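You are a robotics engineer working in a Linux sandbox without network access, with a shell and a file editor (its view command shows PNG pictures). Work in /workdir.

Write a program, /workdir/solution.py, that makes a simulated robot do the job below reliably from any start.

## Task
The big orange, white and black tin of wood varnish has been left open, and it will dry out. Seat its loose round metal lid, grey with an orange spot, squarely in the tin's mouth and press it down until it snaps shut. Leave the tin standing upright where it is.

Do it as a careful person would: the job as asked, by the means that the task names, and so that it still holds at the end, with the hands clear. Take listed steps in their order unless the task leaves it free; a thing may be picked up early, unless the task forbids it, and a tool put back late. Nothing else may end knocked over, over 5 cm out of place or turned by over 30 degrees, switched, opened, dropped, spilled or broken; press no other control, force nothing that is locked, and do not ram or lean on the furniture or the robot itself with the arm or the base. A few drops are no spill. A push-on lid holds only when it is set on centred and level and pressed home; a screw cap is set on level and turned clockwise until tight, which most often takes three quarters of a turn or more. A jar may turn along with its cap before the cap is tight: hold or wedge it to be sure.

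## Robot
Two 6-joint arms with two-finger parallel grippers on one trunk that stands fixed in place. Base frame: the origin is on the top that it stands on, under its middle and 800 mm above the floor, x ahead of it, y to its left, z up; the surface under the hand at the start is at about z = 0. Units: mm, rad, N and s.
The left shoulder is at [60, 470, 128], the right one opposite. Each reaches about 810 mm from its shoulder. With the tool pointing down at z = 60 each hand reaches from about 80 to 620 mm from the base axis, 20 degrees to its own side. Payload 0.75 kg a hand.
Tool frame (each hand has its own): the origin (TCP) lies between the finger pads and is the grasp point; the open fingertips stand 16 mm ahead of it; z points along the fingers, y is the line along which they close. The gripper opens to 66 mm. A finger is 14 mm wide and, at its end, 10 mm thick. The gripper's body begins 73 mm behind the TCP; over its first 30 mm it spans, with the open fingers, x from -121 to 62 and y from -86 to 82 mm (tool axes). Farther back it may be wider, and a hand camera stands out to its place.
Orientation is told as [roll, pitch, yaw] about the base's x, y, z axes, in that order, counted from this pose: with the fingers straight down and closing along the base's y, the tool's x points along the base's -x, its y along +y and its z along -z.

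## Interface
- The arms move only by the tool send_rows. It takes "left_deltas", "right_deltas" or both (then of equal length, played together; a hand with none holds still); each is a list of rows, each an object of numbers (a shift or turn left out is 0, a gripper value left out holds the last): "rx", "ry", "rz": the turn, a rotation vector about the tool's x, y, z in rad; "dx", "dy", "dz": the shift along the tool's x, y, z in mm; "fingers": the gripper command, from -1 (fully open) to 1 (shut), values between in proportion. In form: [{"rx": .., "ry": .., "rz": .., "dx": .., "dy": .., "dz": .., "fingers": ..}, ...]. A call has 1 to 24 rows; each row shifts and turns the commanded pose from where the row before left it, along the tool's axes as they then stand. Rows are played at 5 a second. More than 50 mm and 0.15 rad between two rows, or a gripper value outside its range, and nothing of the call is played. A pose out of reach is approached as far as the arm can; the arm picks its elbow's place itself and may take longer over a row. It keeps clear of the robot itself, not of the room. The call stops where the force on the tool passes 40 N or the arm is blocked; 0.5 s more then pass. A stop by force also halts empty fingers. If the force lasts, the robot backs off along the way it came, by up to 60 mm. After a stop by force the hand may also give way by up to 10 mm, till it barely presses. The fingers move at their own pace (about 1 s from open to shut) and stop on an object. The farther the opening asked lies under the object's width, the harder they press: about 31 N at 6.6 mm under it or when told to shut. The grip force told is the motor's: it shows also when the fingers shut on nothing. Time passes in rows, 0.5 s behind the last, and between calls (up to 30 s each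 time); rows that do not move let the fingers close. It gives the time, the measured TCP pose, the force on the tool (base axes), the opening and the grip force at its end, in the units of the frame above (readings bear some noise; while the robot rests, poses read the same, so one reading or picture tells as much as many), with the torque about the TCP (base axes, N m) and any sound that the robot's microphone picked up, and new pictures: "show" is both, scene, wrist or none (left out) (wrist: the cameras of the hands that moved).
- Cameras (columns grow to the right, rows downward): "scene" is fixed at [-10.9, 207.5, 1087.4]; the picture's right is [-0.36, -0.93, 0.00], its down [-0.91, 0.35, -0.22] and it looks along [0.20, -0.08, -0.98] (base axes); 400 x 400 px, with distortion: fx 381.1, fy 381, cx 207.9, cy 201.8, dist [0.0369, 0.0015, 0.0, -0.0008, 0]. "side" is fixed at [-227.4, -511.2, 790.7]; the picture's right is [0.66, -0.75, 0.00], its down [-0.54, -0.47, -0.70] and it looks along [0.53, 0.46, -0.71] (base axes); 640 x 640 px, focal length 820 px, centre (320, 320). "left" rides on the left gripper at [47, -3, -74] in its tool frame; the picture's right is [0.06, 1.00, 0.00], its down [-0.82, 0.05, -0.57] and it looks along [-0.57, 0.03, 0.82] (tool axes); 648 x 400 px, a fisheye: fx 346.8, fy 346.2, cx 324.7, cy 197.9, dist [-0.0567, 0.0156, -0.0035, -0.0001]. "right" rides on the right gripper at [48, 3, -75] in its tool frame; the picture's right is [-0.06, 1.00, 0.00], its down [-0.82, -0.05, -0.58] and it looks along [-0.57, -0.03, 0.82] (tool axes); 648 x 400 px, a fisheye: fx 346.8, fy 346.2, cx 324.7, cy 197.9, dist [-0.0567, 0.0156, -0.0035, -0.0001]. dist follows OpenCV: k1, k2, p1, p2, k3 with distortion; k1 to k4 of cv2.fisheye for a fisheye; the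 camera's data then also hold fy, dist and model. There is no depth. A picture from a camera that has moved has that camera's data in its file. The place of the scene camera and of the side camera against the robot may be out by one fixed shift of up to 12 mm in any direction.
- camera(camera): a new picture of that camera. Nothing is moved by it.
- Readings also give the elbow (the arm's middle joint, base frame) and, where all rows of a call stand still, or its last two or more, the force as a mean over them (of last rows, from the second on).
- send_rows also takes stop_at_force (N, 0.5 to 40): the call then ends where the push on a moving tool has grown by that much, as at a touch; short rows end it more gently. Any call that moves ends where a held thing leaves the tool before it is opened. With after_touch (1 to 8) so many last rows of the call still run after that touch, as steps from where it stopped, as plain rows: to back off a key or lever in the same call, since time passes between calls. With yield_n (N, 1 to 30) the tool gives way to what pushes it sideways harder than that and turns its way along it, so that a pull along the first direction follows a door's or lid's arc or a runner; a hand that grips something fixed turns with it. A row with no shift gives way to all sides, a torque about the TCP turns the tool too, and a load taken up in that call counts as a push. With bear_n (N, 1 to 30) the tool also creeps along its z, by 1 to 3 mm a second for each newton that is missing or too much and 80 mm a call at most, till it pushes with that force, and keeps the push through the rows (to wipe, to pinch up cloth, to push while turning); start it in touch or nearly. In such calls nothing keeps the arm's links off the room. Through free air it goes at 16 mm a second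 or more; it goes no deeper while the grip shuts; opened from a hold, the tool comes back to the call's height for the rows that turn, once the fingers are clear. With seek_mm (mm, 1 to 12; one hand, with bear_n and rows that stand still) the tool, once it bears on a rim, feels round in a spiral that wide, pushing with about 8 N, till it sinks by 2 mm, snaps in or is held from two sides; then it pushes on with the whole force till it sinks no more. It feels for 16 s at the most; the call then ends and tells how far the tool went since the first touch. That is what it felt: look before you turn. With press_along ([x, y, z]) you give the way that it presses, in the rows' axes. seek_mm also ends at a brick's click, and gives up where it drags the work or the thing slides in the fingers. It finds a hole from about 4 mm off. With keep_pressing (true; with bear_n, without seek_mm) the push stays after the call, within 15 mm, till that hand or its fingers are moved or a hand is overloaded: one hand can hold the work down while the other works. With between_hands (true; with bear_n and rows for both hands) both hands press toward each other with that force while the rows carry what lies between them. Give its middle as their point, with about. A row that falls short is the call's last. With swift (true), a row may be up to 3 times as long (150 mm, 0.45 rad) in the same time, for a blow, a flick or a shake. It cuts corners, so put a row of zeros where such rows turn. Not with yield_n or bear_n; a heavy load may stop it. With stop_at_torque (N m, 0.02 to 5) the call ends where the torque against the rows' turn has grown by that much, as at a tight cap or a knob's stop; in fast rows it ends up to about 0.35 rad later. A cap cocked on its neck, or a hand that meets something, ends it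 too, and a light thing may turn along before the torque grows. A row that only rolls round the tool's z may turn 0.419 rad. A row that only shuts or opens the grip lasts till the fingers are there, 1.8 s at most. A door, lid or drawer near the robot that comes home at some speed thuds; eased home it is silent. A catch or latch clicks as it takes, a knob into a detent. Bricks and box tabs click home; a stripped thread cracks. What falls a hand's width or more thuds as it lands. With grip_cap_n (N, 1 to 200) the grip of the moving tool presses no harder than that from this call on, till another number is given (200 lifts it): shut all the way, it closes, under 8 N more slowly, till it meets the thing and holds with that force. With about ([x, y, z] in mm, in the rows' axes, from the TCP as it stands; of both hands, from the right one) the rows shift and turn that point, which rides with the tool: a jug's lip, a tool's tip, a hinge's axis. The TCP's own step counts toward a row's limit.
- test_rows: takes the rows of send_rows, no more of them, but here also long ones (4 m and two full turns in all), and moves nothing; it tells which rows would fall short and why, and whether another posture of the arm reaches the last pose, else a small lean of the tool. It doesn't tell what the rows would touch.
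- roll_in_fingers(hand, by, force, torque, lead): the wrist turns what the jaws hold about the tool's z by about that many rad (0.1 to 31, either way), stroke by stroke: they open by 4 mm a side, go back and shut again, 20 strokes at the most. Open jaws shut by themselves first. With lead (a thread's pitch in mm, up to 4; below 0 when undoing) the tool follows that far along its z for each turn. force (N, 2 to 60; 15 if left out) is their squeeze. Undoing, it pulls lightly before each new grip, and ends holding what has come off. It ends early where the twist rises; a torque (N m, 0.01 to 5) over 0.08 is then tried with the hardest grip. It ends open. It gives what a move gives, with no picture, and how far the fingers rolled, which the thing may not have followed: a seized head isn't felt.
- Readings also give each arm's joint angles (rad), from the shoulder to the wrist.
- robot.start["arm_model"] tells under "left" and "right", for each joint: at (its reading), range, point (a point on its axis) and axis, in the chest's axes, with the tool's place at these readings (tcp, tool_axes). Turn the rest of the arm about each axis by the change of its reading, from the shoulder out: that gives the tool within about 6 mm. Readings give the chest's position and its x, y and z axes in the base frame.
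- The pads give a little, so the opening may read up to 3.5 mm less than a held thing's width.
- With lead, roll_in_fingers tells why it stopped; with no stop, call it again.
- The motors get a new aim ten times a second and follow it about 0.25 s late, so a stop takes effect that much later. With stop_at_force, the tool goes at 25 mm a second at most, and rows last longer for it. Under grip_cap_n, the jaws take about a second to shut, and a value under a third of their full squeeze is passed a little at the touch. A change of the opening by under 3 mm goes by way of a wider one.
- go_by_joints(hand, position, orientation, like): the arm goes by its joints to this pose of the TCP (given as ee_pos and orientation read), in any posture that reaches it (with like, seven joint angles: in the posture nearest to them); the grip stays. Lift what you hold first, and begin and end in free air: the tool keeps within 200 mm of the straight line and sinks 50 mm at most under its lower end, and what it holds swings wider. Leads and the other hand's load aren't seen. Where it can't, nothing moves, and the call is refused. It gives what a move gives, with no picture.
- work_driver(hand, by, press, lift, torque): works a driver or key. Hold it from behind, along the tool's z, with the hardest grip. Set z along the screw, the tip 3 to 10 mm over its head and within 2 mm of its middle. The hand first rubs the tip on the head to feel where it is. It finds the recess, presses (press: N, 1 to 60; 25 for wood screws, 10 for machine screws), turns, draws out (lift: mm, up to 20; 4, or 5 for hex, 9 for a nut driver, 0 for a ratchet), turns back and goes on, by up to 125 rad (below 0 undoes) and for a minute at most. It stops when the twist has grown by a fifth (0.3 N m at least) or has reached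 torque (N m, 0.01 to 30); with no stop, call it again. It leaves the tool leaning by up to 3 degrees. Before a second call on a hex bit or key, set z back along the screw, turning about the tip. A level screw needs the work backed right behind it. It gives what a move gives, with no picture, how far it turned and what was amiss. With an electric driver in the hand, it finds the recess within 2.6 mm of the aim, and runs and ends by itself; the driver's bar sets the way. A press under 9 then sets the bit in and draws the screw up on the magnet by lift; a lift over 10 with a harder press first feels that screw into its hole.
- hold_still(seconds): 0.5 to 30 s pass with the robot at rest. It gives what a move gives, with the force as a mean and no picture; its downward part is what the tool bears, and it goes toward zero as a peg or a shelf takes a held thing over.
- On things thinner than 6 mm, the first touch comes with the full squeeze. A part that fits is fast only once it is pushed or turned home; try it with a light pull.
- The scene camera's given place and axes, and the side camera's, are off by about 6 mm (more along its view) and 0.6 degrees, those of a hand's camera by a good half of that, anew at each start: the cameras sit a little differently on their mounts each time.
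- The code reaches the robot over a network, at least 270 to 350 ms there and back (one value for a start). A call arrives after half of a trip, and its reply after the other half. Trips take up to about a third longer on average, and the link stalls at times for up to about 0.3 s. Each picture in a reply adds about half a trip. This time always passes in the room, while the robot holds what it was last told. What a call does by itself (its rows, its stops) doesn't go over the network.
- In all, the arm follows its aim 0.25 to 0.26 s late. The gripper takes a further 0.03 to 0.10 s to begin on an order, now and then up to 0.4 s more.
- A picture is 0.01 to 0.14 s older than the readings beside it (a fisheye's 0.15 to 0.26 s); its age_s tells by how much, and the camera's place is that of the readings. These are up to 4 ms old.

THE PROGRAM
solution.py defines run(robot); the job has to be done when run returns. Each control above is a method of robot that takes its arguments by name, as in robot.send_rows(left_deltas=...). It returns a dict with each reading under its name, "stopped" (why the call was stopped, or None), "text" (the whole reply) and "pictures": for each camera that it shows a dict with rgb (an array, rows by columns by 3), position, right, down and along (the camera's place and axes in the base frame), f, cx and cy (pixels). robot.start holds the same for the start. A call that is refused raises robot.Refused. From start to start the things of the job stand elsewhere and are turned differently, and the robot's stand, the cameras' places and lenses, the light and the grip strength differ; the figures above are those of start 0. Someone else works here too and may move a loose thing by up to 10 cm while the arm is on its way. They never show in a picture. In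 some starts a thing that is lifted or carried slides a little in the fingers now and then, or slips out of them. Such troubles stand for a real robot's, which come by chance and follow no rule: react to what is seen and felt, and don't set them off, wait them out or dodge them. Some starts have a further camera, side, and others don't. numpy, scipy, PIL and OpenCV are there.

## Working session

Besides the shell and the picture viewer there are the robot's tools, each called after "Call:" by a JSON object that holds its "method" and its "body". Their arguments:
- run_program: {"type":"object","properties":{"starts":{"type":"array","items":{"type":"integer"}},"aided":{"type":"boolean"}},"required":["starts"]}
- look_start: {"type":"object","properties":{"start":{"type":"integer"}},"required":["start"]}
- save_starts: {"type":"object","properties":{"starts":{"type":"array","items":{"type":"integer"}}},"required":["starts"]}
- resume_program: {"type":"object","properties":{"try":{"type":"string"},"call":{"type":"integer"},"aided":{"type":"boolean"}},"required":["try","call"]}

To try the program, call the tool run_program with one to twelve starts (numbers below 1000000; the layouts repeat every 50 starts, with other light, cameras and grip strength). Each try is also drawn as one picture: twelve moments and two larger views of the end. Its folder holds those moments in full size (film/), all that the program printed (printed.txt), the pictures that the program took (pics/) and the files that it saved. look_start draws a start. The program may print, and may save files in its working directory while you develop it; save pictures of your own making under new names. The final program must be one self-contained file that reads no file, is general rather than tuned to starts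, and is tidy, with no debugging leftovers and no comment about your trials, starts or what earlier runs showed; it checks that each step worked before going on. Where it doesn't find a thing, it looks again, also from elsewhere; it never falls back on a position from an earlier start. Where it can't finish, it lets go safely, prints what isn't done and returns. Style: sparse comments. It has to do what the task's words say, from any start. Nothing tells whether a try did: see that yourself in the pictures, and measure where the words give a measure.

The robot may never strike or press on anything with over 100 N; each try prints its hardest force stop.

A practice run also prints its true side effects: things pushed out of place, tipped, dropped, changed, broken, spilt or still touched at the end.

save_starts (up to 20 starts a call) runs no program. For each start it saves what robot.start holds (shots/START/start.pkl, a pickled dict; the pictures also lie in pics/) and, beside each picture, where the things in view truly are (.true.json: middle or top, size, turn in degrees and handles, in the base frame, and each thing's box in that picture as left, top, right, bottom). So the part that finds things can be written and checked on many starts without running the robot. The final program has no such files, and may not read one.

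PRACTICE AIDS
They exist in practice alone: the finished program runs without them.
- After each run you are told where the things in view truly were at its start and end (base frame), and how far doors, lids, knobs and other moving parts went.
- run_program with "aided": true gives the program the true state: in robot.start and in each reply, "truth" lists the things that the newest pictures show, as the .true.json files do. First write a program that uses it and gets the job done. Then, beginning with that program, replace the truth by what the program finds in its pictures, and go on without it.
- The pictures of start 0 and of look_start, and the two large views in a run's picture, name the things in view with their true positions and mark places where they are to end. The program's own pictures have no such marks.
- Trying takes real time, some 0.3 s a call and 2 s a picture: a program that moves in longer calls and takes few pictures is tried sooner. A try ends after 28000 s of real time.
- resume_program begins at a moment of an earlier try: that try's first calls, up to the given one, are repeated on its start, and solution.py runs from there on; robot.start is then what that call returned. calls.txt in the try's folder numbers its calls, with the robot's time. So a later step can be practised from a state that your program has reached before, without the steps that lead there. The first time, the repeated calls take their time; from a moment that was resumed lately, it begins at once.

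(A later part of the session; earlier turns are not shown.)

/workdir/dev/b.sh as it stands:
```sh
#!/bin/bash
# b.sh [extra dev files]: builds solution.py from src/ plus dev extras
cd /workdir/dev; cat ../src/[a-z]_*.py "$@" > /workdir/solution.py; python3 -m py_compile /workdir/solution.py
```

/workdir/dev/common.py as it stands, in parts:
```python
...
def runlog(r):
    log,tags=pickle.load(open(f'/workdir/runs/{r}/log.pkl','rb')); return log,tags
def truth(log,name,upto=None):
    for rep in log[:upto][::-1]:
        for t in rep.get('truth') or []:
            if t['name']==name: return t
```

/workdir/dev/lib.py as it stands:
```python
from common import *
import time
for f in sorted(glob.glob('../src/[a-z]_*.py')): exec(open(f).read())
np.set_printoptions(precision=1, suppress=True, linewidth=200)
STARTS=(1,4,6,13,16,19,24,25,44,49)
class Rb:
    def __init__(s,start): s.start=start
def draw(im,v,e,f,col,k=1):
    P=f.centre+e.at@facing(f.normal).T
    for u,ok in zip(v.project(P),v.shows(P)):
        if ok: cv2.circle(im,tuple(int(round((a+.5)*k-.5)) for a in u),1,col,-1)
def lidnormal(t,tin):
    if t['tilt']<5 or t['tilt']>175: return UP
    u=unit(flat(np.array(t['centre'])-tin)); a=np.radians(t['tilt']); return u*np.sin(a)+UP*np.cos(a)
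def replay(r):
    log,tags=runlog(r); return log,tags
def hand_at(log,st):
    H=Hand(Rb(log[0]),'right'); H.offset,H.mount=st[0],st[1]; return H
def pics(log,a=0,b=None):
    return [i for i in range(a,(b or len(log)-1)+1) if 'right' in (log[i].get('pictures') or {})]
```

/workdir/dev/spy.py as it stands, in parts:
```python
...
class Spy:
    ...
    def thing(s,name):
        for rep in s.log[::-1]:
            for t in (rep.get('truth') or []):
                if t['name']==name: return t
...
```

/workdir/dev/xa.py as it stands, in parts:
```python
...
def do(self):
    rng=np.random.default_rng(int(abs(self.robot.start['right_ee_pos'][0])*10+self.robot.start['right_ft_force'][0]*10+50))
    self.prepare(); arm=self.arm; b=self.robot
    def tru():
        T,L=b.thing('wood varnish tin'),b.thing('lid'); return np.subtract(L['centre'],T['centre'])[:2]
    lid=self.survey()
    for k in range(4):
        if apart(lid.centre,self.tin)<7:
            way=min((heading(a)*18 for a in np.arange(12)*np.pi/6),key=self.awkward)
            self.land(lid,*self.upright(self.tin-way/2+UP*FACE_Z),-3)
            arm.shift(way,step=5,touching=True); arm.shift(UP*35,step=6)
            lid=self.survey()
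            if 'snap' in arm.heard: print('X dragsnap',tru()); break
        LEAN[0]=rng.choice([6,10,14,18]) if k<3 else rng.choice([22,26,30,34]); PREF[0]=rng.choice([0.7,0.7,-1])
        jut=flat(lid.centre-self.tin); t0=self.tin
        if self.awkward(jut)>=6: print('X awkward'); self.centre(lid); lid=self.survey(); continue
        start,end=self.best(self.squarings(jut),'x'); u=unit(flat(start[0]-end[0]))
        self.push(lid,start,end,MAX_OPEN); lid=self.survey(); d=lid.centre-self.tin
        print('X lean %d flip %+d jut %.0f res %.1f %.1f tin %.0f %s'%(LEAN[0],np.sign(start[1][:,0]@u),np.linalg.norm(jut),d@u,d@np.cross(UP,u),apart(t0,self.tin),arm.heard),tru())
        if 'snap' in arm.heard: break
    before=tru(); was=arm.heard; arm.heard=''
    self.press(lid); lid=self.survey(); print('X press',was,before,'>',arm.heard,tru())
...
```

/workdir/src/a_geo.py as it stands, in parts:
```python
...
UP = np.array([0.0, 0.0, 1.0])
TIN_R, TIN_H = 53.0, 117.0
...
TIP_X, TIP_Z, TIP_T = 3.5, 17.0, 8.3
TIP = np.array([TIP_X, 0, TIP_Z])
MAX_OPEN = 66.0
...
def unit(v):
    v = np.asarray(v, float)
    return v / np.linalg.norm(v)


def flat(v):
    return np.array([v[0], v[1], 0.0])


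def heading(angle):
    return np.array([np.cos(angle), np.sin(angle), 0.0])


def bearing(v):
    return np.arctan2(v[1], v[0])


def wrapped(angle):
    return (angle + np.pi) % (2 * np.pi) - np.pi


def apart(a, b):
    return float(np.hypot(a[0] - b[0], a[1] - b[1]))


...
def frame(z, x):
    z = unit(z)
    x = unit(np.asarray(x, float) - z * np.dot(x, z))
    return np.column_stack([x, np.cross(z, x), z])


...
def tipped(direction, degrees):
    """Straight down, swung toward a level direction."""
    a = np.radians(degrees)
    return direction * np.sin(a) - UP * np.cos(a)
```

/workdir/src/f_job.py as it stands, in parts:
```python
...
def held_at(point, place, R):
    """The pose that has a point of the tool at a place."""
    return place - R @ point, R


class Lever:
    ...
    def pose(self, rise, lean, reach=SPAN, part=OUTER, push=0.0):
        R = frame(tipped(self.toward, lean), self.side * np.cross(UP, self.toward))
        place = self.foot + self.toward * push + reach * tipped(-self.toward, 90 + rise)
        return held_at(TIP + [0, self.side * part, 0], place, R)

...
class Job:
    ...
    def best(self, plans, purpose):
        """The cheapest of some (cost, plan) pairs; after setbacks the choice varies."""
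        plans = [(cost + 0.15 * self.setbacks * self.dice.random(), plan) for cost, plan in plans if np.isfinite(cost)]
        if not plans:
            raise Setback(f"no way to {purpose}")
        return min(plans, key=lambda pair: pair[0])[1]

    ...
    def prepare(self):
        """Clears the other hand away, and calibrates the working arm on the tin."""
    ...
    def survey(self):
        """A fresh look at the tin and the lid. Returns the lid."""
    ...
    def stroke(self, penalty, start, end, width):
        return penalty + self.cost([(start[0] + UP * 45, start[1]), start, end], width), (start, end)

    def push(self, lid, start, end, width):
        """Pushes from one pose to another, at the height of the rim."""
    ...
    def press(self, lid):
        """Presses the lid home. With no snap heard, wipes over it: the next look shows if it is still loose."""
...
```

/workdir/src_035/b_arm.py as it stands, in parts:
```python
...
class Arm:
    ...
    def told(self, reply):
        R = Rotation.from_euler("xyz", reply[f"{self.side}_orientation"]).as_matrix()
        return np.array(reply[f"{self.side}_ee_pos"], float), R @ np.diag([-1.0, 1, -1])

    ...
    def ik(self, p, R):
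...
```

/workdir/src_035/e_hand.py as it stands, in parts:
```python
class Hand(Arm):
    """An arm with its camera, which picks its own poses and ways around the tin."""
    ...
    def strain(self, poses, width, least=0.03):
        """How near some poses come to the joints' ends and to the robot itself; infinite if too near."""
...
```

Call:
{"method": "run_program", "body": {"starts": [306,308,322,344,349,356,358,372], "aided": true}}

```text
start 306: the program ran to its end; ended at 138 s after 54 calls; force stops 0; side effects: none; picture: runs/037_start306/film.png
truly, at the start (base frame, mm): wood varnish tin middle [158.0, -78.0, 59.0], turned 62.0 degrees; model table middle [310.0, 375.0, 51.0], turned 172.0 degrees; model stool middle [480.0, 340.0, 38.0], turned -168.0 degrees; plywood offcut middle [410.0, 545.0, 5.0], turned -145.0 degrees; paint mixing cup middle [260.0, 485.0, 23.0], turned 180.0 degrees; plywood offcut middle [385.0, 600.0, 5.0], turned 160.0 degrees; small wooden chair middle [627.0, -481.0, 165.0], turned 174.0 degrees; beeswax block middle [275.0, 590.0, 11.0], turned -85.0 degrees; battery charger middle [520.0, 600.0, 14.0], turned -90.0 degrees; turntable plate middle [623.0, -491.0, 72.0], turned to 0.0 degrees (shut 0.0, open 90.0); blue art brush middle [430.0, 255.0, 5.0], turned -3.0 degrees; rinsing glass middle [265.0, 255.0, 46.0], turned 180.0 degrees; sanding block middle [425.0, 710.0, 15.0], turned -176.0 degrees; charging lead middle [603.0, 360.0, 2.0]; lid middle [200.0, -105.0, 119.0], turned 180.0 degrees; sponge middle [275.0, 705.0, 16.0]
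truly, at the end (base frame, mm): wood varnish tin middle [155.0, -72.0, 59.0], turned 62.0 degrees; lid middle [157.0, -72.0, 119.0], turned 176.0 degrees; model table middle [310.0, 375.0, 51.0], turned 172.0 degrees; paint mixing cup middle [260.0, 485.0, 23.0], turned 180.0 degrees; model stool middle [480.0, 340.0, 38.0], turned -168.0 degrees; beeswax block middle [275.0, 590.0, 11.0], turned -85.0 degrees; plywood offcut middle [410.0, 545.0, 5.0], turned -145.0 degrees; rinsing glass middle [265.0, 255.0, 46.0], turned 180.0 degrees; lid of the green paint middle [270.0, 145.0, 45.0], turned 180.0 degrees; plywood offcut middle [385.0, 600.0, 5.0], turned 160.0 degrees; pot of green paint middle [270.0, 145.0, 24.0], turned 180.0 degrees; blue art brush middle [430.0, 255.0, 5.0], turned -3.0 degrees; lid of the blue paint middle [350.0, 145.0, 45.0], turned 180.0 degrees; sponge middle [275.0, 705.0, 16.0]; battery charger middle [520.0, 600.0, 14.0], turned -90.0 degrees; pot of blue paint middle [350.0, 145.0, 24.0], turned 180.0 degrees
truly, parts that move: turntable plate turns from 0 (shut) to 90 (open) degrees: 0 at the start, 0 to 0 on the way, 0 at the end; teach arm fore link turns from 0 (shut) to 100 (open) degrees: 0 at the start, 0 to 0 on the way, 0 at the end; teach arm upper link turns from 0 (shut) to 60 (open) degrees: -0 at the start, -0 to -0 on the way, -0 at the end; teach arm hand turns from 0 (shut) to 110 (open) degrees: 0 at the start, 0 to 0 on the way, 0 at the end
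X lean 10 flip +1 jut 49 res 2.0 0.4 tin 7  [ 3. -2.]
X lean 6 flip +1 jut 14 res 1.2 0.4 tin 7 snap [2. 0.]
X press snap [2. 0.] >  [2. 0.]
pres

start 308: the program ran to its end; ended at 238 s after 94 calls; force stops 0; side effects: none; picture: runs/037_start308/film.png
truly, at the start (base frame, mm): wood varnish tin middle [179.0, -58.0, 59.0], turned -129.0 degrees; lid of the blue paint middle [350.0, 145.0, 45.0], turned 180.0 degrees; lid of the green paint middle [270.0, 145.0, 45.0], turned 180.0 degrees; lid of the red paint middle [430.0, 145.0, 45.0], turned 180.0 degrees; lid middle [200.0, -105.0, 119.0], turned 180.0 degrees; pot of blue paint middle [350.0, 145.0, 24.0], turned 180.0 degrees; pot of green paint middle [270.0, 145.0, 24.0], turned 180.0 degrees; grey elbow wire middle [555.0, -56.0, 146.0]; red elbow wire middle [557.0, -52.0, 147.0]; green elbow wire middle [557.0, -51.0, 142.0]; pot of red paint middle [430.0, 145.0, 24.0], turned 180.0 degrees; teach arm upper link middle [563.0, -42.0, 127.0], turned to -0.0 degrees (shut 0.0, open 60.0); stirring stick middle [480.0, 95.0, 2.0], turned -4.0 degrees; teach arm fore link middle [554.0, -68.0, 90.0], turned to 0.0 degrees (shut 0.0, open 100.0); teach arm swivel middle [587.0, -17.0, 85.0], turned to -0.0 degrees (shut 0.0, open -45.0); teach arm hand middle [549.0, -51.0, 38.0], turned to 0.0 degrees (shut 0.0, open 110.0)
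truly, at the end (base frame, mm): wood varnish tin middle [157.0, -51.0, 59.0], turned -118.0 degrees; lid middle [185.0, -49.0, 119.0], turned -162.0 degrees; model table middle [310.0, 375.0, 51.0], turned 172.0 degrees; paint mixing cup middle [260.0, 485.0, 23.0], turned 180.0 degrees; model stool middle [480.0, 340.0, 38.0], turned -168.0 degrees; beeswax block middle [275.0, 590.0, 11.0], turned -85.0 degrees; plywood offcut middle [410.0, 545.0, 5.0], turned -145.0 degrees; lid of the green paint middle [270.0, 145.0, 45.0], turned 180.0 degrees; rinsing glass middle [265.0, 255.0, 46.0], turned 180.0 degrees; plywood offcut middle [385.0, 600.0, 5.0], turned 160.0 degrees; pot of green paint middle [270.0, 145.0, 24.0], turned 180.0 degrees; lid of the blue paint middle [350.0, 145.0, 45.0], turned 180.0 degrees; blue art brush middle [430.0, 255.0, 5.0], turned -3.0 degrees; pot of blue paint middle [350.0, 145.0, 24.0], turned 180.0 degrees; battery charger middle [520.0, 600.0, 14.0], turned -90.0 degrees; red art brush middle [425.0, 215.0, 5.0], turned 3.0 degrees
truly, parts that move: teach arm upper link turns from 0 (shut) to 60 (open) degrees: -0 at the start, -0 to -0 on the way, -0 at the end; teach arm fore link turns from 0 (shut) to 100 (open) degrees: 0 at the start, 0 to 0 on the way, 0 at the end; teach arm swivel turns from 0 (shut) to -45 (open) degrees: -0 at the start, -0 to -0 on the way, -0 at the end; teach arm hand turns from 0 (shut) to 110 (open) degrees: 0 at the start, 0 to 0 on the way, 0 at the end; turntable plate turns from 0 (shut) to 90 (open) degrees: 0 at the start, 0 to 0 on the way, 0 at the end
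X lean 18 flip +1 jut 51 res 4.1 -0.7 tin 9  [ 1. -5.]
X lean 14 flip -1 jut 14 res 5.9 -0.9 tin 4  [ 6. -3.]
X lean 6 flip +1 jut 19 res 0.3 -0.5 tin 5  [ 1. -2.]
X lean 34 flip +1 jut 12 res 9.2 0.9 tin 9  [9. 0.]
X press  [9. 0.] >  [28.  2.]
pres

start 322: the program ran to its end; ended at 206 s after 83 calls; force stops 0; side effects: none; picture: runs/037_start322/film.png
truly, at the start (base frame, mm): wood varnish tin middle [178.0, -172.0, 59.0], turned -93.0 degrees; lid of the green paint middle [270.0, 95.0, 45.0], turned 180.0 degrees; lid of the blue paint middle [350.0, 95.0, 45.0], turned 180.0 degrees; lid middle [200.0, -155.0, 119.0], turned 180.0 degrees; pot of green paint middle [270.0, 95.0, 24.0], turned 180.0 degrees; pot of blue paint middle [350.0, 95.0, 24.0], turned 180.0 degrees; lid of the red paint middle [430.0, 95.0, 45.0], turned 180.0 degrees; pot of red paint middle [430.0, 95.0, 24.0], turned 180.0 degrees; rinsing glass middle [265.0, 205.0, 46.0], turned 180.0 degrees; stirring stick middle [480.0, 45.0, 2.0], turned -4.0 degrees; red elbow wire middle [557.0, -102.0, 147.0]; green elbow wire middle [557.0, -101.0, 142.0]; teach arm upper link middle [563.0, -92.0, 127.0], turned to -0.0 degrees (shut 0.0, open 60.0); red art brush middle [425.0, 165.0, 5.0], turned 3.0 degrees; teach arm fore link middle [554.0, -118.0, 90.0], turned to 0.0 degrees (shut 0.0, open 100.0); blue art brush middle [430.0, 205.0, 5.0], turned -3.0 degrees
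truly, at the end (base frame, mm): wood varnish tin middle [161.0, -178.0, 59.0], turned -94.0 degrees; lid middle [166.0, -178.0, 119.0], turned 177.0 degrees; model table middle [310.0, 325.0, 51.0], turned 172.0 degrees; paint mixing cup middle [260.0, 435.0, 23.0], turned 180.0 degrees; beeswax block middle [275.0, 540.0, 11.0], turned -85.0 degrees; plywood offcut middle [410.0, 495.0, 5.0], turned -145.0 degrees; plywood offcut middle [385.0, 550.0, 5.0], turned 160.0 degrees; model stool middle [480.0, 290.0, 38.0], turned -168.0 degrees; rinsing glass middle [265.0, 205.0, 46.0], turned 180.0 degrees; battery charger middle [520.0, 550.0, 14.0], turned -90.0 degrees; sanding block middle [425.0, 660.0, 15.0], turned -176.0 degrees; lid of the green paint middle [270.0, 95.0, 45.0], turned 180.0 degrees; pot of green paint middle [270.0, 95.0, 24.0], turned 180.0 degrees; blue art brush middle [430.0, 205.0, 5.0], turned -3.0 degrees; lid of the blue paint middle [350.0, 95.0, 45.0], turned 180.0 degrees; red art brush middle [425.0, 165.0, 5.0], turned 3.0 degrees
truly, parts that move: teach arm upper link turns from 0 (shut) to 60 (open) degrees: -0 at the start, -0 to -0 on the way, -0 at the end; teach arm fore link turns from 0 (shut) to 100 (open) degrees: 0 at the start, 0 to 0 on the way, 0 at the end; turntable plate turns from 0 (shut) to 90 (open) degrees: 0 at the start, 0 to 0 on the way, 0 at the end; teach arm hand turns from 0 (shut) to 110 (open) degrees: 0 at the start, 0 to 0 on the way, 0 at the end; teach arm swivel turns from 0 (shut) to -45 (open) degrees: -0 at the start, -0 to -0 on the way, -0 at the end
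X lean 18 flip +1 jut 29 res 5.6 0.3 tin 12  [4. 3.]
X lean 6 flip -1 jut 13 res 4.6 0.8 tin 2  [3. 2.]
X lean 14 flip +1 jut 13 res 3.1 0.3 tin 10  [3. 0.]
X dragsnap [5. 1.]
X press snap [5. 1.] >  [5. 0.]
pres

start 344: the program ran to its end; ended at 151 s after 62 calls; force stops 0; side effects: none; picture: runs/037_start344/film.png
truly, at the start (base frame, mm): wood varnish tin middle [198.0, -147.0, 59.0], turned -131.0 degrees; model table middle [310.0, 325.0, 51.0], turned 172.0 degrees; plywood offcut middle [410.0, 495.0, 5.0], turned -145.0 degrees; plywood offcut middle [385.0, 550.0, 5.0], turned 160.0 degrees; paint mixing cup middle [260.0, 435.0, 23.0], turned -180.0 degrees; lid middle [200.0, -155.0, 119.0], turned -180.0 degrees; beeswax block middle [275.0, 540.0, 11.0], turned -85.0 degrees; model stool middle [480.0, 290.0, 38.0], turned -168.0 degrees; battery charger middle [520.0, 550.0, 14.0], turned -90.0 degrees; sanding block middle [425.0, 660.0, 15.0], turned -176.0 degrees; sponge middle [275.0, 655.0, 16.0]; battery charger plug middle [628.0, 665.0, 78.0], turned -90.0 degrees; charging lead middle [602.0, 310.0, 2.0]; blue art brush middle [430.0, 205.0, 5.0], turned -3.0 degrees; rinsing glass middle [265.0, 205.0, 46.0], turned 180.0 degrees; red art brush middle [425.0, 165.0, 5.0], turned 3.0 degrees
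truly, at the end (base frame, mm): wood varnish tin middle [200.0, -134.0, 59.0], turned -130.0 degrees; lid middle [202.0, -136.0, 119.0], turned -179.0 degrees; model table middle [310.0, 325.0, 51.0], turned 172.0 degrees; paint mixing cup middle [260.0, 435.0, 23.0], turned -180.0 degrees; beeswax block middle [275.0, 540.0, 11.0], turned -85.0 degrees; plywood offcut middle [410.0, 495.0, 5.0], turned -145.0 degrees; plywood offcut middle [385.0, 550.0, 5.0], turned 160.0 degrees; lid of the green paint middle [270.0, 95.0, 45.0], turned 180.0 degrees; model stool middle [480.0, 290.0, 38.0], turned -168.0 degrees; pot of green paint middle [270.0, 95.0, 24.0], turned 180.0 degrees; sponge middle [275.0, 655.0, 16.0]; lid of the blue paint middle [350.0, 95.0, 45.0], turned 180.0 degrees; rinsing glass middle [265.0, 205.0, 46.0], turned 180.0 degrees; battery charger middle [520.0, 550.0, 14.0], turned -90.0 degrees; sanding block middle [425.0, 660.0, 15.0], turned -176.0 degrees; pot of blue paint middle [350.0, 95.0, 24.0], turned 180.0 degrees
truly, parts that move: teach arm fore link turns from 0 (shut) to 100 (open) degrees: 0 at the start, 0 to 0 on the way, 0 at the end; turntable plate turns from 0 (shut) to 90 (open) degrees: 0 at the start, 0 to 0 on the way, 0 at the end; teach arm upper link turns from 0 (shut) to 60 (open) degrees: -0 at the start, -0 to -0 on the way, -0 at the end; teach arm hand turns from 0 (shut) to 110 (open) degrees: 0 at the start, 0 to 0 on the way, 0 at the end; teach arm swivel turns from 0 (shut) to -45 (open) degrees: -0 at the start, -0 to -0 on the way, -0 at the end
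X lean 18 flip -1 jut 8 res 7.6 0.1 tin 2  [ 2. -8.]
X lean 18 flip -1 jut 8 res 7.1 0.5 tin 2  [ 2. -7.]
X lean 10 flip +1 jut 7 res 1.9 0.5 tin 9  [ 1. -2.]
X dragsnap [ 2. -2.]
X press snap [ 2. -2.] >  [ 2. -2.]
pres

start 349: the program ran to its end; ended at 57 s after 11 calls; force stops 0; side effects: none; picture: runs/037_start349/film.png
truly, at the start (base frame, mm): wood varnish tin middle [159.0, -73.0, 59.0], turned -170.0 degrees; lid middle [200.0, -55.0, 119.0], turned 180.0 degrees; lid of the green paint middle [270.0, 195.0, 45.0], turned 180.0 degrees; lid of the blue paint middle [350.0, 195.0, 45.0], turned 180.0 degrees; pot of green paint middle [270.0, 195.0, 24.0], turned 180.0 degrees; pot of blue paint middle [350.0, 195.0, 24.0], turned 180.0 degrees; teach arm upper link middle [563.0, 8.0, 127.0], turned to -0.0 degrees (shut 0.0, open 60.0); lid of the red paint middle [430.0, 195.0, 45.0], turned 180.0 degrees; teach arm fore link middle [554.0, -18.0, 90.0], turned to 0.0 degrees (shut 0.0, open 100.0); pot of red paint middle [430.0, 195.0, 24.0], turned 180.0 degrees; teach arm hand middle [549.0, -1.0, 38.0], turned to 0.0 degrees (shut 0.0, open 110.0); stirring stick middle [480.0, 145.0, 2.0], turned -4.0 degrees; teach arm swivel middle [587.0, 33.0, 85.0], turned to -0.0 degrees (shut 0.0, open -45.0); small wooden chair middle [627.0, -431.0, 165.0], turned 174.0 degrees; rinsing glass middle [265.0, 305.0, 46.0], turned 180.0 degrees; yellow signal wire middle [619.0, -8.0, 68.0]
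truly, at the end (base frame, mm): wood varnish tin middle [159.0, -73.0, 59.0], turned -170.0 degrees; lid middle [200.0, -55.0, 119.0], turned 180.0 degrees; model table middle [310.0, 425.0, 51.0], turned 172.0 degrees; lid of the green paint middle [270.0, 195.0, 45.0], turned 180.0 degrees; lid of the blue paint middle [350.0, 195.0, 45.0], turned 180.0 degrees; pot of green paint middle [270.0, 195.0, 24.0], turned 180.0 degrees; pot of blue paint middle [350.0, 195.0, 24.0], turned 180.0 degrees; teach arm fore link middle [554.0, -18.0, 90.0], turned to 0.0 degrees (shut 0.0, open 100.0); teach arm upper link middle [563.0, 8.0, 127.0], turned to -0.0 degrees (shut 0.0, open 60.0); paint mixing cup middle [260.0, 535.0, 23.0], turned 180.0 degrees; teach arm hand middle [549.0, -1.0, 38.0], turned to 0.0 degrees (shut 0.0, open 110.0); lid of the red paint middle [430.0, 195.0, 45.0], turned 180.0 degrees; model stool middle [480.0, 390.0, 38.0], turned -168.0 degrees; rinsing glass middle [265.0, 305.0, 46.0], turned 180.0 degrees; pot of red paint middle [430.0, 195.0, 24.0], turned 180.0 degrees; stirring stick middle [480.0, 145.0, 2.0], turned -4.0 degrees
truly, parts that move: teach arm upper link turns from 0 (shut) to 60 (open) degrees: -0 at the start, -0 to -0 on the way, -0 at the end; teach arm fore link turns from 0 (shut) to 100 (open) degrees: 0 at the start, 0 to 0 on the way, 0 at the end; teach arm hand turns from 0 (shut) to 110 (open) degrees: 0 at the start, 0 to 0 on the way, 0 at the end; teach arm swivel turns from 0 (shut) to -45 (open) degrees: -0 at the start, -0 to -0 on the way, -0 at the end; turntable plate turns from 0 (shut) to 90 (open) degrees: 0 at the start, 0 to 0 on the way, 0 at the end
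Traceback (most recent call last):
  File "solution.py", line 1256, in g
    r=f(self,*a,**k); return r
  File "solution.py", line 903, in look_close
    self.arm.travel(*pose, width=width, wait=2, show="wrist")
    ~~~~~~~~~~~~~~~^^^^^^^^^^^^^^^^^^^^^^^^^^^^^^^^^^^^^^^^^^
  File "solution.py", line 623, in travel
    self.follow(self.sweep(*above) + self.line(p, R, 12, above), width, **options)
    ~~~~~~~~~~~^^^^^^^^^^^^^^^^^^^^^^^^^^^^^^^^^^^^^^^^^^^^^^^^^^^^^^^^^^^^^^^^^^^
  File "solution.py", line 217, in follow
    raise Setback(f"the arm was stopped: {self.reply['stopped'] or 'out of reach'}")
<run_path>.Setback: the arm was stopped: out of reach
Traceback (most recent call last):
  File "solution.py", line 1256, in g
    r=f(self,*a,**k); return r
  File "solution.py", line 903, in look_close
    self.arm.travel(*pose, width=width, wait=2, show="wrist")
    ~~~~~~~~~~~~~~~^^^^^^^^^^^^^^^^^^^^^^^^^^^^^^^^^^^^^^^^^^
  File "solution.py", line 623, in travel
    self.follow(self.sweep(*above) + self.line(p, R, 12, above), width, **options)
    ~~~~~~~~~~~^^^^^^^^^^^^^^^^^^^^^^^^^^^^^^^^^^^^^^^^^^^^^^^^^^^^^^^^^^^^^^^^^^^
  File "solution.py", line 217, in follow
    raise Setback(f"the arm was stopped: {self.reply['stopped'] or 'out of reach'}")
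<run_path>.Setback: the arm was stopped: out of reach

start 356: the program ran to its end; ended at 224 s after 91 calls; force stops 0; side effects: none; picture: runs/037_start356/film.png
truly, at the start (base frame, mm): wood varnish tin middle [158.0, -78.0, 59.0], turned 62.0 degrees; lid middle [200.0, -105.0, 119.0], turned 180.0 degrees; lid of the green paint middle [270.0, 145.0, 45.0], turned 180.0 degrees; lid of the blue paint middle [350.0, 145.0, 45.0], turned 180.0 degrees; pot of green paint middle [270.0, 145.0, 24.0], turned 180.0 degrees; pot of blue paint middle [350.0, 145.0, 24.0], turned 180.0 degrees; lid of the red paint middle [430.0, 145.0, 45.0], turned 180.0 degrees; red elbow wire middle [557.0, -52.0, 147.0]; pot of red paint middle [430.0, 145.0, 24.0], turned 180.0 degrees; teach arm upper link middle [563.0, -42.0, 127.0], turned to -0.0 degrees (shut 0.0, open 60.0); teach arm fore link middle [554.0, -67.0, 90.0], turned to 0.0 degrees (shut 0.0, open 100.0); stirring stick middle [480.0, 95.0, 2.0], turned -4.0 degrees; rinsing glass middle [265.0, 255.0, 46.0], turned 180.0 degrees; teach arm hand middle [549.0, -51.0, 38.0], turned to 0.0 degrees (shut 0.0, open 110.0); teach arm swivel middle [587.0, -17.0, 85.0], turned to -0.0 degrees (shut 0.0, open -45.0); red art brush middle [425.0, 215.0, 5.0], turned 3.0 degrees
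truly, at the end (base frame, mm): wood varnish tin middle [143.0, -74.0, 59.0], turned 60.0 degrees; lid middle [166.0, -71.0, 119.0], turned 178.0 degrees; model table middle [310.0, 375.0, 51.0], turned 172.0 degrees; paint mixing cup middle [260.0, 485.0, 23.0], turned -180.0 degrees; beeswax block middle [275.0, 590.0, 11.0], turned -85.0 degrees; model stool middle [480.0, 340.0, 38.0], turned -168.0 degrees; plywood offcut middle [410.0, 545.0, 5.0], turned -145.0 degrees; rinsing glass middle [265.0, 255.0, 46.0], turned 180.0 degrees; plywood offcut middle [385.0, 600.0, 5.0], turned 160.0 degrees; lid of the green paint middle [270.0, 145.0, 45.0], turned 180.0 degrees; pot of green paint middle [270.0, 145.0, 24.0], turned 180.0 degrees; lid of the blue paint middle [350.0, 145.0, 45.0], turned 180.0 degrees; sponge middle [275.0, 705.0, 16.0]; blue art brush middle [430.0, 255.0, 5.0], turned -3.0 degrees; pot of blue paint middle [350.0, 145.0, 24.0], turned 180.0 degrees; sanding block middle [425.0, 710.0, 15.0], turned -176.0 degrees
truly, parts that move: teach arm upper link turns from 0 (shut) to 60 (open) degrees: -0 at the start, -0 to -0 on the way, -0 at the end; teach arm fore link turns from 0 (shut) to 100 (open) degrees: 0 at the start, 0 to 0 on the way, 0 at the end; teach arm hand turns from 0 (shut) to 110 (open) degrees: 0 at the start, 0 to 0 on the way, 0 at the end; teach arm swivel turns from 0 (shut) to -45 (open) degrees: -0 at the start, -0 to -0 on the way, -0 at the end; turntable plate turns from 0 (shut) to 90 (open) degrees: 0 at the start, 0 to 0 on the way, 0 at the end
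X lean 14 flip -1 jut 50 res 6.3 0.6 tin 1  [ 6. -3.]
X lean 18 flip +1 jut 9 res 3.6 0.9 tin 9  [ 4. -1.]
X lean 18 flip +1 jut 15 res 3.6 0.3 tin 8  [4. 0.]
X lean 22 flip -1 jut 17 res 9.1 -0.2 tin 3  [9. 0.]
X press  [9. 0.] >  [23.  3.]
pres

start 358: the program ran to its end; ended at 171 s after 64 calls; force stops 0; side effects: none; picture: runs/037_start358/film.png
truly, at the start (base frame, mm): wood varnish tin middle [179.0, -58.0, 59.0], turned -129.0 degrees; lid middle [200.0, -105.0, 119.0], turned 180.0 degrees; lid of the green paint middle [270.0, 145.0, 45.0], turned 180.0 degrees; lid of the blue paint middle [350.0, 145.0, 45.0], turned 180.0 degrees; small wooden chair middle [627.0, -481.0, 165.0], turned 174.0 degrees; pot of green paint middle [270.0, 145.0, 24.0], turned 180.0 degrees; pot of blue paint middle [350.0, 145.0, 24.0], turned 180.0 degrees; lid of the red paint middle [430.0, 145.0, 45.0], turned 180.0 degrees; turntable plate middle [623.0, -491.0, 72.0], turned to 0.0 degrees (shut 0.0, open 90.0); red elbow wire middle [557.0, -52.0, 147.0]; green elbow wire middle [557.0, -51.0, 142.0]; pot of red paint middle [430.0, 145.0, 24.0], turned 180.0 degrees; teach arm upper link middle [563.0, -42.0, 127.0], turned to -0.0 degrees (shut 0.0, open 60.0); teach arm fore link middle [554.0, -68.0, 90.0], turned to 0.0 degrees (shut 0.0, open 100.0); stirring stick middle [480.0, 95.0, 2.0], turned -4.0 degrees; rinsing glass middle [265.0, 255.0, 46.0], turned 180.0 degrees
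truly, at the end (base frame, mm): wood varnish tin middle [182.0, -48.0, 59.0], turned -129.0 degrees; lid middle [184.0, -51.0, 119.0], turned -178.0 degrees; model table middle [310.0, 375.0, 51.0], turned 172.0 degrees; paint mixing cup middle [260.0, 485.0, 23.0], turned 180.0 degrees; lid of the green paint middle [270.0, 145.0, 45.0], turned 180.0 degrees; model stool middle [480.0, 340.0, 38.0], turned -168.0 degrees; pot of green paint middle [270.0, 145.0, 24.0], turned 180.0 degrees; rinsing glass middle [265.0, 255.0, 46.0], turned 180.0 degrees; plywood offcut middle [385.0, 600.0, 5.0], turned 160.0 degrees; lid of the blue paint middle [350.0, 145.0, 45.0], turned 180.0 degrees; pot of blue paint middle [350.0, 145.0, 24.0], turned 180.0 degrees; blue art brush middle [430.0, 255.0, 5.0], turned -3.0 degrees; lid of the red paint middle [430.0, 145.0, 45.0], turned 180.0 degrees; red art brush middle [425.0, 215.0, 5.0], turned 3.0 degrees; sanding block middle [425.0, 710.0, 15.0], turned -176.0 degrees; red elbow wire middle [557.0, -52.0, 147.0]
truly, parts that move: turntable plate turns from 0 (shut) to 90 (open) degrees: 0 at the start, 0 to 0 on the way, 0 at the end; teach arm upper link turns from 0 (shut) to 60 (open) degrees: -0 at the start, -0 to -0 on the way, -0 at the end; teach arm fore link turns from 0 (shut) to 100 (open) degrees: 0 at the start, 0 to 0 on the way, 0 at the end; teach arm hand turns from 0 (shut) to 110 (open) degrees: 0 at the start, 0 to 0 on the way, 0 at the end; teach arm swivel turns from 0 (shut) to -45 (open) degrees: -0 at the start, -0 to -0 on the way, -0 at the end
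X lean 10 flip -1 jut 51 res 6.7 -0.8 tin 4  [ 2. -6.]
X lean 14 flip +1 jut 20 res 3.7 -0.1 tin 8  [ 2. -3.]
X dragsnap [ 2. -3.]
X press snap [ 2. -3.] >  [ 2. -3.]
pres

start 372: the program ran to its end; ended at 186 s after 76 calls; force stops 0; side effects: none; picture: runs/037_start372/film.png
truly, at the start (base frame, mm): wood varnish tin middle [178.0, -172.0, 59.0], turned -93.0 degrees; model table middle [310.0, 325.0, 51.0], turned 172.0 degrees; plywood offcut middle [410.0, 495.0, 5.0], turned -145.0 degrees; plywood offcut middle [385.0, 550.0, 5.0], turned 160.0 degrees; paint mixing cup middle [260.0, 435.0, 23.0], turned 180.0 degrees; beeswax block middle [275.0, 540.0, 11.0], turned -85.0 degrees; battery charger middle [520.0, 550.0, 14.0], turned -90.0 degrees; model stool middle [480.0, 290.0, 38.0], turned -168.0 degrees; sanding block middle [425.0, 660.0, 15.0], turned -176.0 degrees; small wooden chair middle [627.0, -531.0, 165.0], turned 174.0 degrees; sponge middle [275.0, 655.0, 16.0]; lid middle [200.0, -155.0, 119.0], turned 180.0 degrees; battery charger plug middle [628.0, 665.0, 78.0], turned -90.0 degrees; battery charger cord middle [574.0, 642.0, 11.0]; turntable plate middle [623.0, -541.0, 72.0], turned to 0.0 degrees (shut 0.0, open 90.0); charging lead middle [603.0, 310.0, 2.0]
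truly, at the end (base frame, mm): wood varnish tin middle [156.0, -180.0, 59.0], turned -87.0 degrees; lid middle [178.0, -178.0, 119.0], turned -176.0 degrees; model table middle [310.0, 325.0, 51.0], turned 172.0 degrees; paint mixing cup middle [260.0, 435.0, 23.0], turned 180.0 degrees; beeswax block middle [275.0, 540.0, 11.0], turned -85.0 degrees; plywood offcut middle [410.0, 495.0, 5.0], turned -145.0 degrees; plywood offcut middle [385.0, 550.0, 5.0], turned 160.0 degrees; model stool middle [480.0, 290.0, 38.0], turned -168.0 degrees; sponge middle [275.0, 655.0, 16.0]; rinsing glass middle [265.0, 205.0, 46.0], turned 180.0 degrees; battery charger middle [520.0, 550.0, 14.0], turned -90.0 degrees; sanding block middle [425.0, 660.0, 15.0], turned -176.0 degrees; lid of the green paint middle [270.0, 95.0, 45.0], turned 180.0 degrees; pot of green paint middle [270.0, 95.0, 24.0], turned 180.0 degrees; blue art brush middle [430.0, 205.0, 5.0], turned -3.0 degrees; lid of the blue paint middle [350.0, 95.0, 45.0], turned 180.0 degrees
truly, parts that move: turntable plate turns from 0 (shut) to 90 (open) degrees: 0 at the start, 0 to 0 on the way, 0 at the end; teach arm fore link turns from 0 (shut) to 100 (open) degrees: 0 at the start, 0 to 0 on the way, 0 at the end; teach arm upper link turns from 0 (shut) to 60 (open) degrees: -0 at the start, -0 to -0 on the way, -0 at the end; teach arm hand turns from 0 (shut) to 110 (open) degrees: 0 at the start, 0 to 0 on the way, 0 at the end; teach arm swivel turns from 0 (shut) to -45 (open) degrees: -0 at the start, -0 to -0 on the way, -0 at the end
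X lean 18 flip -1 jut 28 res 8.8 0.7 tin 6  [7. 4.]
X lean 6 flip -1 jut 9 res 1.4 -0.9 tin 2  [3. 3.]
X lean 18 flip +1 jut 17 res 3.9 0.5 tin 8  [ 5. -1.]
X lean 26 flip +1 jut 14 res 6.2 -0.8 tin 9  [ 7. -1.]
X press  [ 7. -1.] >  [22.  2.]
pres
```

```bash
cd /workdir/dev
python3 - <<'EOF'
from lib import *
for r in ('037_start306','037_start322','037_start344','037_start358','035_start20844'):
    try: log,tags=runlog(r)
    except Exception: continue
    j=[i for i,x in enumerate(log) if x.get('heard')][0]
    H=Hand(Rb(log[0]),'right'); H.offset=tags[-1][3][0]; print(r)
    T0=np.array(truth(log,'wood varnish tin',j-3)['centre'])
    for i in range(j-3,j+3):
        rep=log[i]; p,R=H.pose(rep); th={x['name']:x for x in rep.get('truth') or []}; L=th.get('lid'); T=th.get('wood varnish tin')
        print(' ',i,'*' if i==j else ' ','%.1f'%rep['time_s'],p+R@[0,0,17]-flat(T0),R[:2,2]*57.3,'F',np.round(rep['right_ft_force']),*((np.subtract(L['centre'],T['centre'])[:2],(T['centre']-T0)[:2],L['tilt'],T['tilt']) if L and T else ()))
log,tags=runlog('037_start349'); print(log[-1]['text'][:500]); H=Hand(Rb(log[0]),'right'); print(H.ik(*H.told(log[-1]))*100)
EOF
```

```text
037_start306
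  28   92.3 [ 77.3   8.3 145.1] [-5.5  0. ] F [0. 2. 5.] [14. -1.] [0. 0.] 0 0
  29   94.2 [ 74.9   5.3 100.9] [-6.3  0.2] F [0. 3. 6.] [14. -1.] [0. 0.] 0 0
  30   97.5 [ 45.9   3.8 104.8] [-5.7 -0.1] F [10. 16.  0.] [2. 0.] [-4. -1.] 0 0
  31 * 99.0 [ 43.5   3.7 105.2] [-5.7 -0.1] F [10. 16. -1.] [2. 0.] [-7. -2.] 0 0
  32   100.9 [ 58.8   4.9 103.7] [-5.9 -0.4] F [ -6. -13.  -4.] [2. 0.] [-7. -2.] 0 0
  33   102.4 [ 58.6   6.2 158.1] [-5.9 -0.5] F [-1. -1. -8.] [2. 0.] [-7. -2.] 0 0
037_start322
  61   170.0 [-10.   -1.3 124.6] [ 0.1 -0.1] F [ 1. -1.  6.] [3. 0.] [0. 0.] 0 0
  62   171.0 [-10.   -1.1 123.9] [ 0.1 -0.1] F [ 1. -1.  9.] [3. 0.] [0. 0.] 0 0
  63   172.1 [-10.   -0.9 123.7] [ 0.2 -0.1] F [ 1.  3. 18.] [4. 0.] [0. 0.] 0 0
  64 * 173.7 [  5.    0.4 123.9] [-0.2  0.3] F [ -7. -11.  -1.] [5. 1.] [0. 0.] 0 0
  65   175.8 [  7.6  -1.5 158.1] [0.2 0.3] F [ 2.  3. -8.] [5. 1.] [0. 0.] 0 0
  66   178.1 [-17.5 -11.8 259.7] [12.4 10.5] F [ 2.  3. -7.] [5. 1.] [0. 0.] 0 0
037_start344
  40   115.7 [ -9.6   9.5 125.9] [-0.1  0.2] F [2. 3. 7.] [ 1. -2.] [0. 0.] 0 0
  41   116.7 [ -9.7   9.4 124.4] [-0.1  0.2] F [ 0.  4. 12.] [ 1. -2.] [0. 0.] 0 0
  42   117.7 [ -9.5   9.5 124.3] [0.  0.3] F [ 3.  6. 18.] [ 1. -2.] [0. 0.] 0 0
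  43 * 119.2 [  1.7   3.2 124.5] [-0.1  0.9] F [ 3. 14.  4.] [ 2. -2.] [0. 0.] 0 0
  44   121.2 [  4.8   0.9 157.4] [0.2 0.4] F [ 0. -1. -9.] [ 2. -2.] [0. 0.] 0 0
  45   123.9 [-21.4   6.4 259.8] [16. -0.] F [ 2. -0. -8.] [ 2. -2.] [0. 0.] 0 0
037_start358
  40   132.7 [ -9.    9.5 126.8] [0. 0.] F [1. 4. 6.] [ 2. -3.] [0. 0.] 0 0
  41   133.7 [ -9.   10.1 125.7] [0.1 0.2] F [1. 4. 7.] [ 2. -3.] [0. 0.] 0 0
  42   134.8 [ -9.   10.1 124.7] [0.1 0.2] F [ 3.  8. 14.] [ 2. -3.] [0. 0.] 0 0
  43 * 136.4 [  2.3  12.2 124.9] [-0.1  0.3] F [ -7. -16.  -2.] [ 2. -3.] [0. 0.] 0 0
  44   138.4 [  6.7  11.  157.8] [ 0.2 -0.3] F [-0. -1. -9.] [ 2. -3.] [0. 0.] 0 0
  45   140.7 [-20.8   5.7 258.3] [15.2  5.4] F [ 1. -2. -9.] [ 2. -3.] [0. 0.] 0 0
time_s: 57.0
left_ee_pos: [306.7, 454.0, 306.8]
left_orientation: [-0.024, -0.007, 0.002]
left_ft_force: [2.2, -0.7, 0.8]
left_torque: [0.0, 0.01, 0.02]
left_opening: 66.0
left_finger_force: 0.0
left_joint angles: [0.045, -0.342, 0.0, 1.658, 0.026, 1.82, 0.052]
left_elbow: [18.1, 470.2, 433.1]
right_ee_pos: [266.2, -32.0, 165.7]
right_orientation: [0.581, -0.455, 2.316]
right_ft_force: [-20.4, -25.1, -7.4]
right_torque: [0.22, -0.29, -0.26]
right_opening: 66.3
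right_finger_force: 0.1
right_joint
[  93.8  110.1 -126.5   61.1  219.6 -126.8]
```

```bash
cd /workdir/dev && cat > cz.py <<'EOF'
from lib import *
import sys,re
rows=[]
for r in sorted(sum([glob.glob('../runs/%s*'%a) for a in sys.argv[1:]],[])):
    r=r.split('/')[-1]
    try: log,tags=runlog(r)
    except Exception: continue
    pr=[t for t in tags if t[0]=='press']; ce=[t for t in tags if t[0]=='centre' and t[2]-t[1]>=3]
    if not pr or not ce: continue
    t=ce[-1]; P=pr[-1]
    mv=lambda s,t: np.ptp([log[i][s+'_ee_pos'] for i in range(t[1],t[2]+1) if s+'_ee_pos' in log[i]],axis=0).sum()
    S=max(('left','right'),key=lambda s:mv(s,t)); H=Hand(Rb(log[0]),S); H.offset=t[3][0]
    tip=lambda i:(lambda p,R:p+R@[0,0,17])(*H.pose(log[i]))
    zc=min(tip(i)[2] for i in range(P[1],P[2]+1) if S+'_ee_pos' in log[i])-121
    i=[k for k in range(t[1],t[2]+1) if S in (log[k].get('pictures') or {})][-1]+3
    if i+1>t[2]: continue
    snap=[k-i for k in range(t[1],t[2]+1) if log[k].get('heard')]
    u=unit(flat(tip(i)-tip(i-1))); R=H.pose(log[i])[1]
    rows.append((tip(i)[2]-zc,bool(snap),snap,r,tip(i)[2]-tip(i-1)[2],np.degrees(R[:,2]@u),np.degrees(R[:,2]@np.cross(UP,u)),R[:,0]@u,tip(i+1)[2]-tip(i)[2]))
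rows.sort()
print(' '.join('%.1f%s'%(x[0],'!' if x[1] else '') for x in rows))
for x in rows:
    if x[1]: print(x[3],x[2],'z %.1f dz %.1f lean %.1f side %.1f xu %.0f dz2 %.1f'%(x[0],*x[4:]))
A=np.array([x[4:] for x in rows if not x[1]]); print(A.mean(0),A.std(0))
EOF
python3 cz.py 027 028 029 030 031 032 033 034 036
```

```text
100.0 100.9 101.3 101.4! 102.1 102.1 102.3 102.4 102.5 102.6 102.7! 102.8 102.9 103.0 103.0! 103.0 103.1 103.1! 103.1 103.1! 103.2 103.3 103.3 103.3 103.3! 103.5 103.5 103.5 103.5 103.6 103.6 103.6! 103.6! 103.7 103.7! 103.8 103.8 103.9 103.9 104.0 104.0 104.0! 104.0 104.1 104.1 104.1 104.2! 104.2 104.2 104.2 104.3 104.3 104.3! 104.5 104.5 104.5 104.6 104.6! 104.6 104.7 104.7 104.8 104.9! 105.0 105.0 105.1 105.2 105.3 105.3 105.6 105.6! 105.7 106.2 106.3! 106.7 106.9! 107.0 107.2 107.5 107.6 107.7! 108.7 108.8 110.1
029_start140 [0] z 101.4 dz -0.2 lean -0.3 side 0.1 xu -1 dz2 0.2
030_start154 [0] z 102.7 dz -0.6 lean -0.4 side -0.1 xu -1 dz2 0.1
031_start87 [1] z 103.0 dz 4.9 lean -0.4 side 0.0 xu -1 dz2 0.8
030_start148 [0] z 103.1 dz -1.9 lean -0.4 side 0.2 xu -1 dz2 -0.2
027_start110 [0] z 103.1 dz -0.7 lean -0.5 side -0.1 xu -1 dz2 -2.3
032_start4757 [0] z 103.3 dz 7.6 lean -0.7 side 0.1 xu -1 dz2 0.5
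033_start11 [0] z 103.6 dz 9.5 lean -0.6 side 0.2 xu -1 dz2 0.4
029_start134 [0] z 103.6 dz 2.0 lean -0.4 side 0.3 xu -1 dz2 -0.9
027_start106 [0] z 103.7 dz -1.0 lean -0.2 side 0.2 xu -1 dz2 -0.0
031_start72 [1] z 104.0 dz 7.1 lean -0.1 side -0.0 xu 1 dz2 0.5
032_start1302 [0] z 104.2 dz 9.2 lean -0.5 side -0.2 xu -1 dz2 -0.0
030_start161 [0] z 104.3 dz 1.3 lean -0.3 side 0.1 xu -1 dz2 0.2
030_start146 [0] z 104.6 dz -0.1 lean -0.3 side -0.3 xu -1 dz2 -0.1
029_start138 [0] z 104.9 dz 1.2 lean -0.6 side -0.4 xu -1 dz2 -0.1
029_start111 [0] z 105.6 dz 0.3 lean -0.2 side -0.0 xu -1 dz2 -0.1
033_start12 [0] z 106.3 dz 9.1 lean -0.7 side -0.1 xu -1 dz2 0.7
027_start101 [0] z 106.9 dz 3.6 lean -0.5 side 0.3 xu -1 dz2 -1.8
033_start46 [0] z 107.7 dz 11.5 lean -0.2 side -0.6 xu -1 dz2 0.8
[ 5.3 -0.4  0.  -0.9  0.3] [4.4 0.2 0.3 0.5 0.5]
```

```bash
cd /workdir/dev
cat > xb.py <<'EOF'


LEAN=[12]
def strokes(self, jut, angles):
    meet, clear = np.sqrt(TIN_R ** 2 - (MAX_OPEN / 2) ** 2), np.hypot(*jut[:2]) + 14
    for a, flip in itertools.product(angles, (1,-1)):
        out = heading(a)
        p, R = held_at([-5*flip, 0, TIP_Z], self.tin + out * meet - UP * 11, frame(tipped(-out, LEAN[0]), flip * out))
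        start, end = p + (out - UP / 6) * clear, p - (out - UP / 6) * 4
        c,plan=self.stroke(4*abs(wrapped(a-bearing(jut)))*(clear>22) + 0.3 * (flip < 0), (start, R), (end, R), MAX_OPEN)
        yield c+self.arm.strain([held_at(TIP,self.tin+jut-R[:,2]*110,R)],MAX_OPEN)+1.5*(out@(self.home-self.tin))/20,plan
def do(self):
    rng=np.random.default_rng(int(abs(self.robot.start['right_ee_pos'][0])*10+self.robot.start['right_ft_force'][0]*10+50))
    self.prepare(); arm=self.arm; b=self.robot
    def tru():
        T,L=b.thing('wood varnish tin'),b.thing('lid'); return np.subtract(L['centre'],T['centre'])[:2]
    lid=self.survey(); out=[]
    for k in range(8):
        LEAN[0]=11 if k<7 else rng.choice([14,17,20])
        jut=flat(lid.centre-self.tin); t0=self.tin
        angles=bearing(jut)+np.array([0,-.3,.3,-.6,.6]) if np.linalg.norm(jut)>8 else np.arange(12)*np.pi/6+rng.random()
        start,end=self.best([(c+rng.random(),p) for c,p in strokes(self,jut,angles)],'x'); u=unit(flat(start[0]-end[0]))
        self.push(lid,start,end,MAX_OPEN); lid=self.survey(); d=lid.centre-self.tin
        out.append('%d%s %.1f,%.1f t%.0f%s'%(LEAN[0],'+-'[int(start[1][:,0]@u<0)],d@u,d@np.cross(UP,u),apart(t0,self.tin),'!'*bool(arm.heard)))
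        if 'snap' in arm.heard: break
    print(' | '.join(out))
    before=tru(); was=arm.heard; arm.heard=''
    self.press(lid); lid=self.survey(); print('X press',was,before,'>',arm.heard,tru())
Job.do=do
EOF
./b.sh spy.py xb.py
```

```text
(no output)
```

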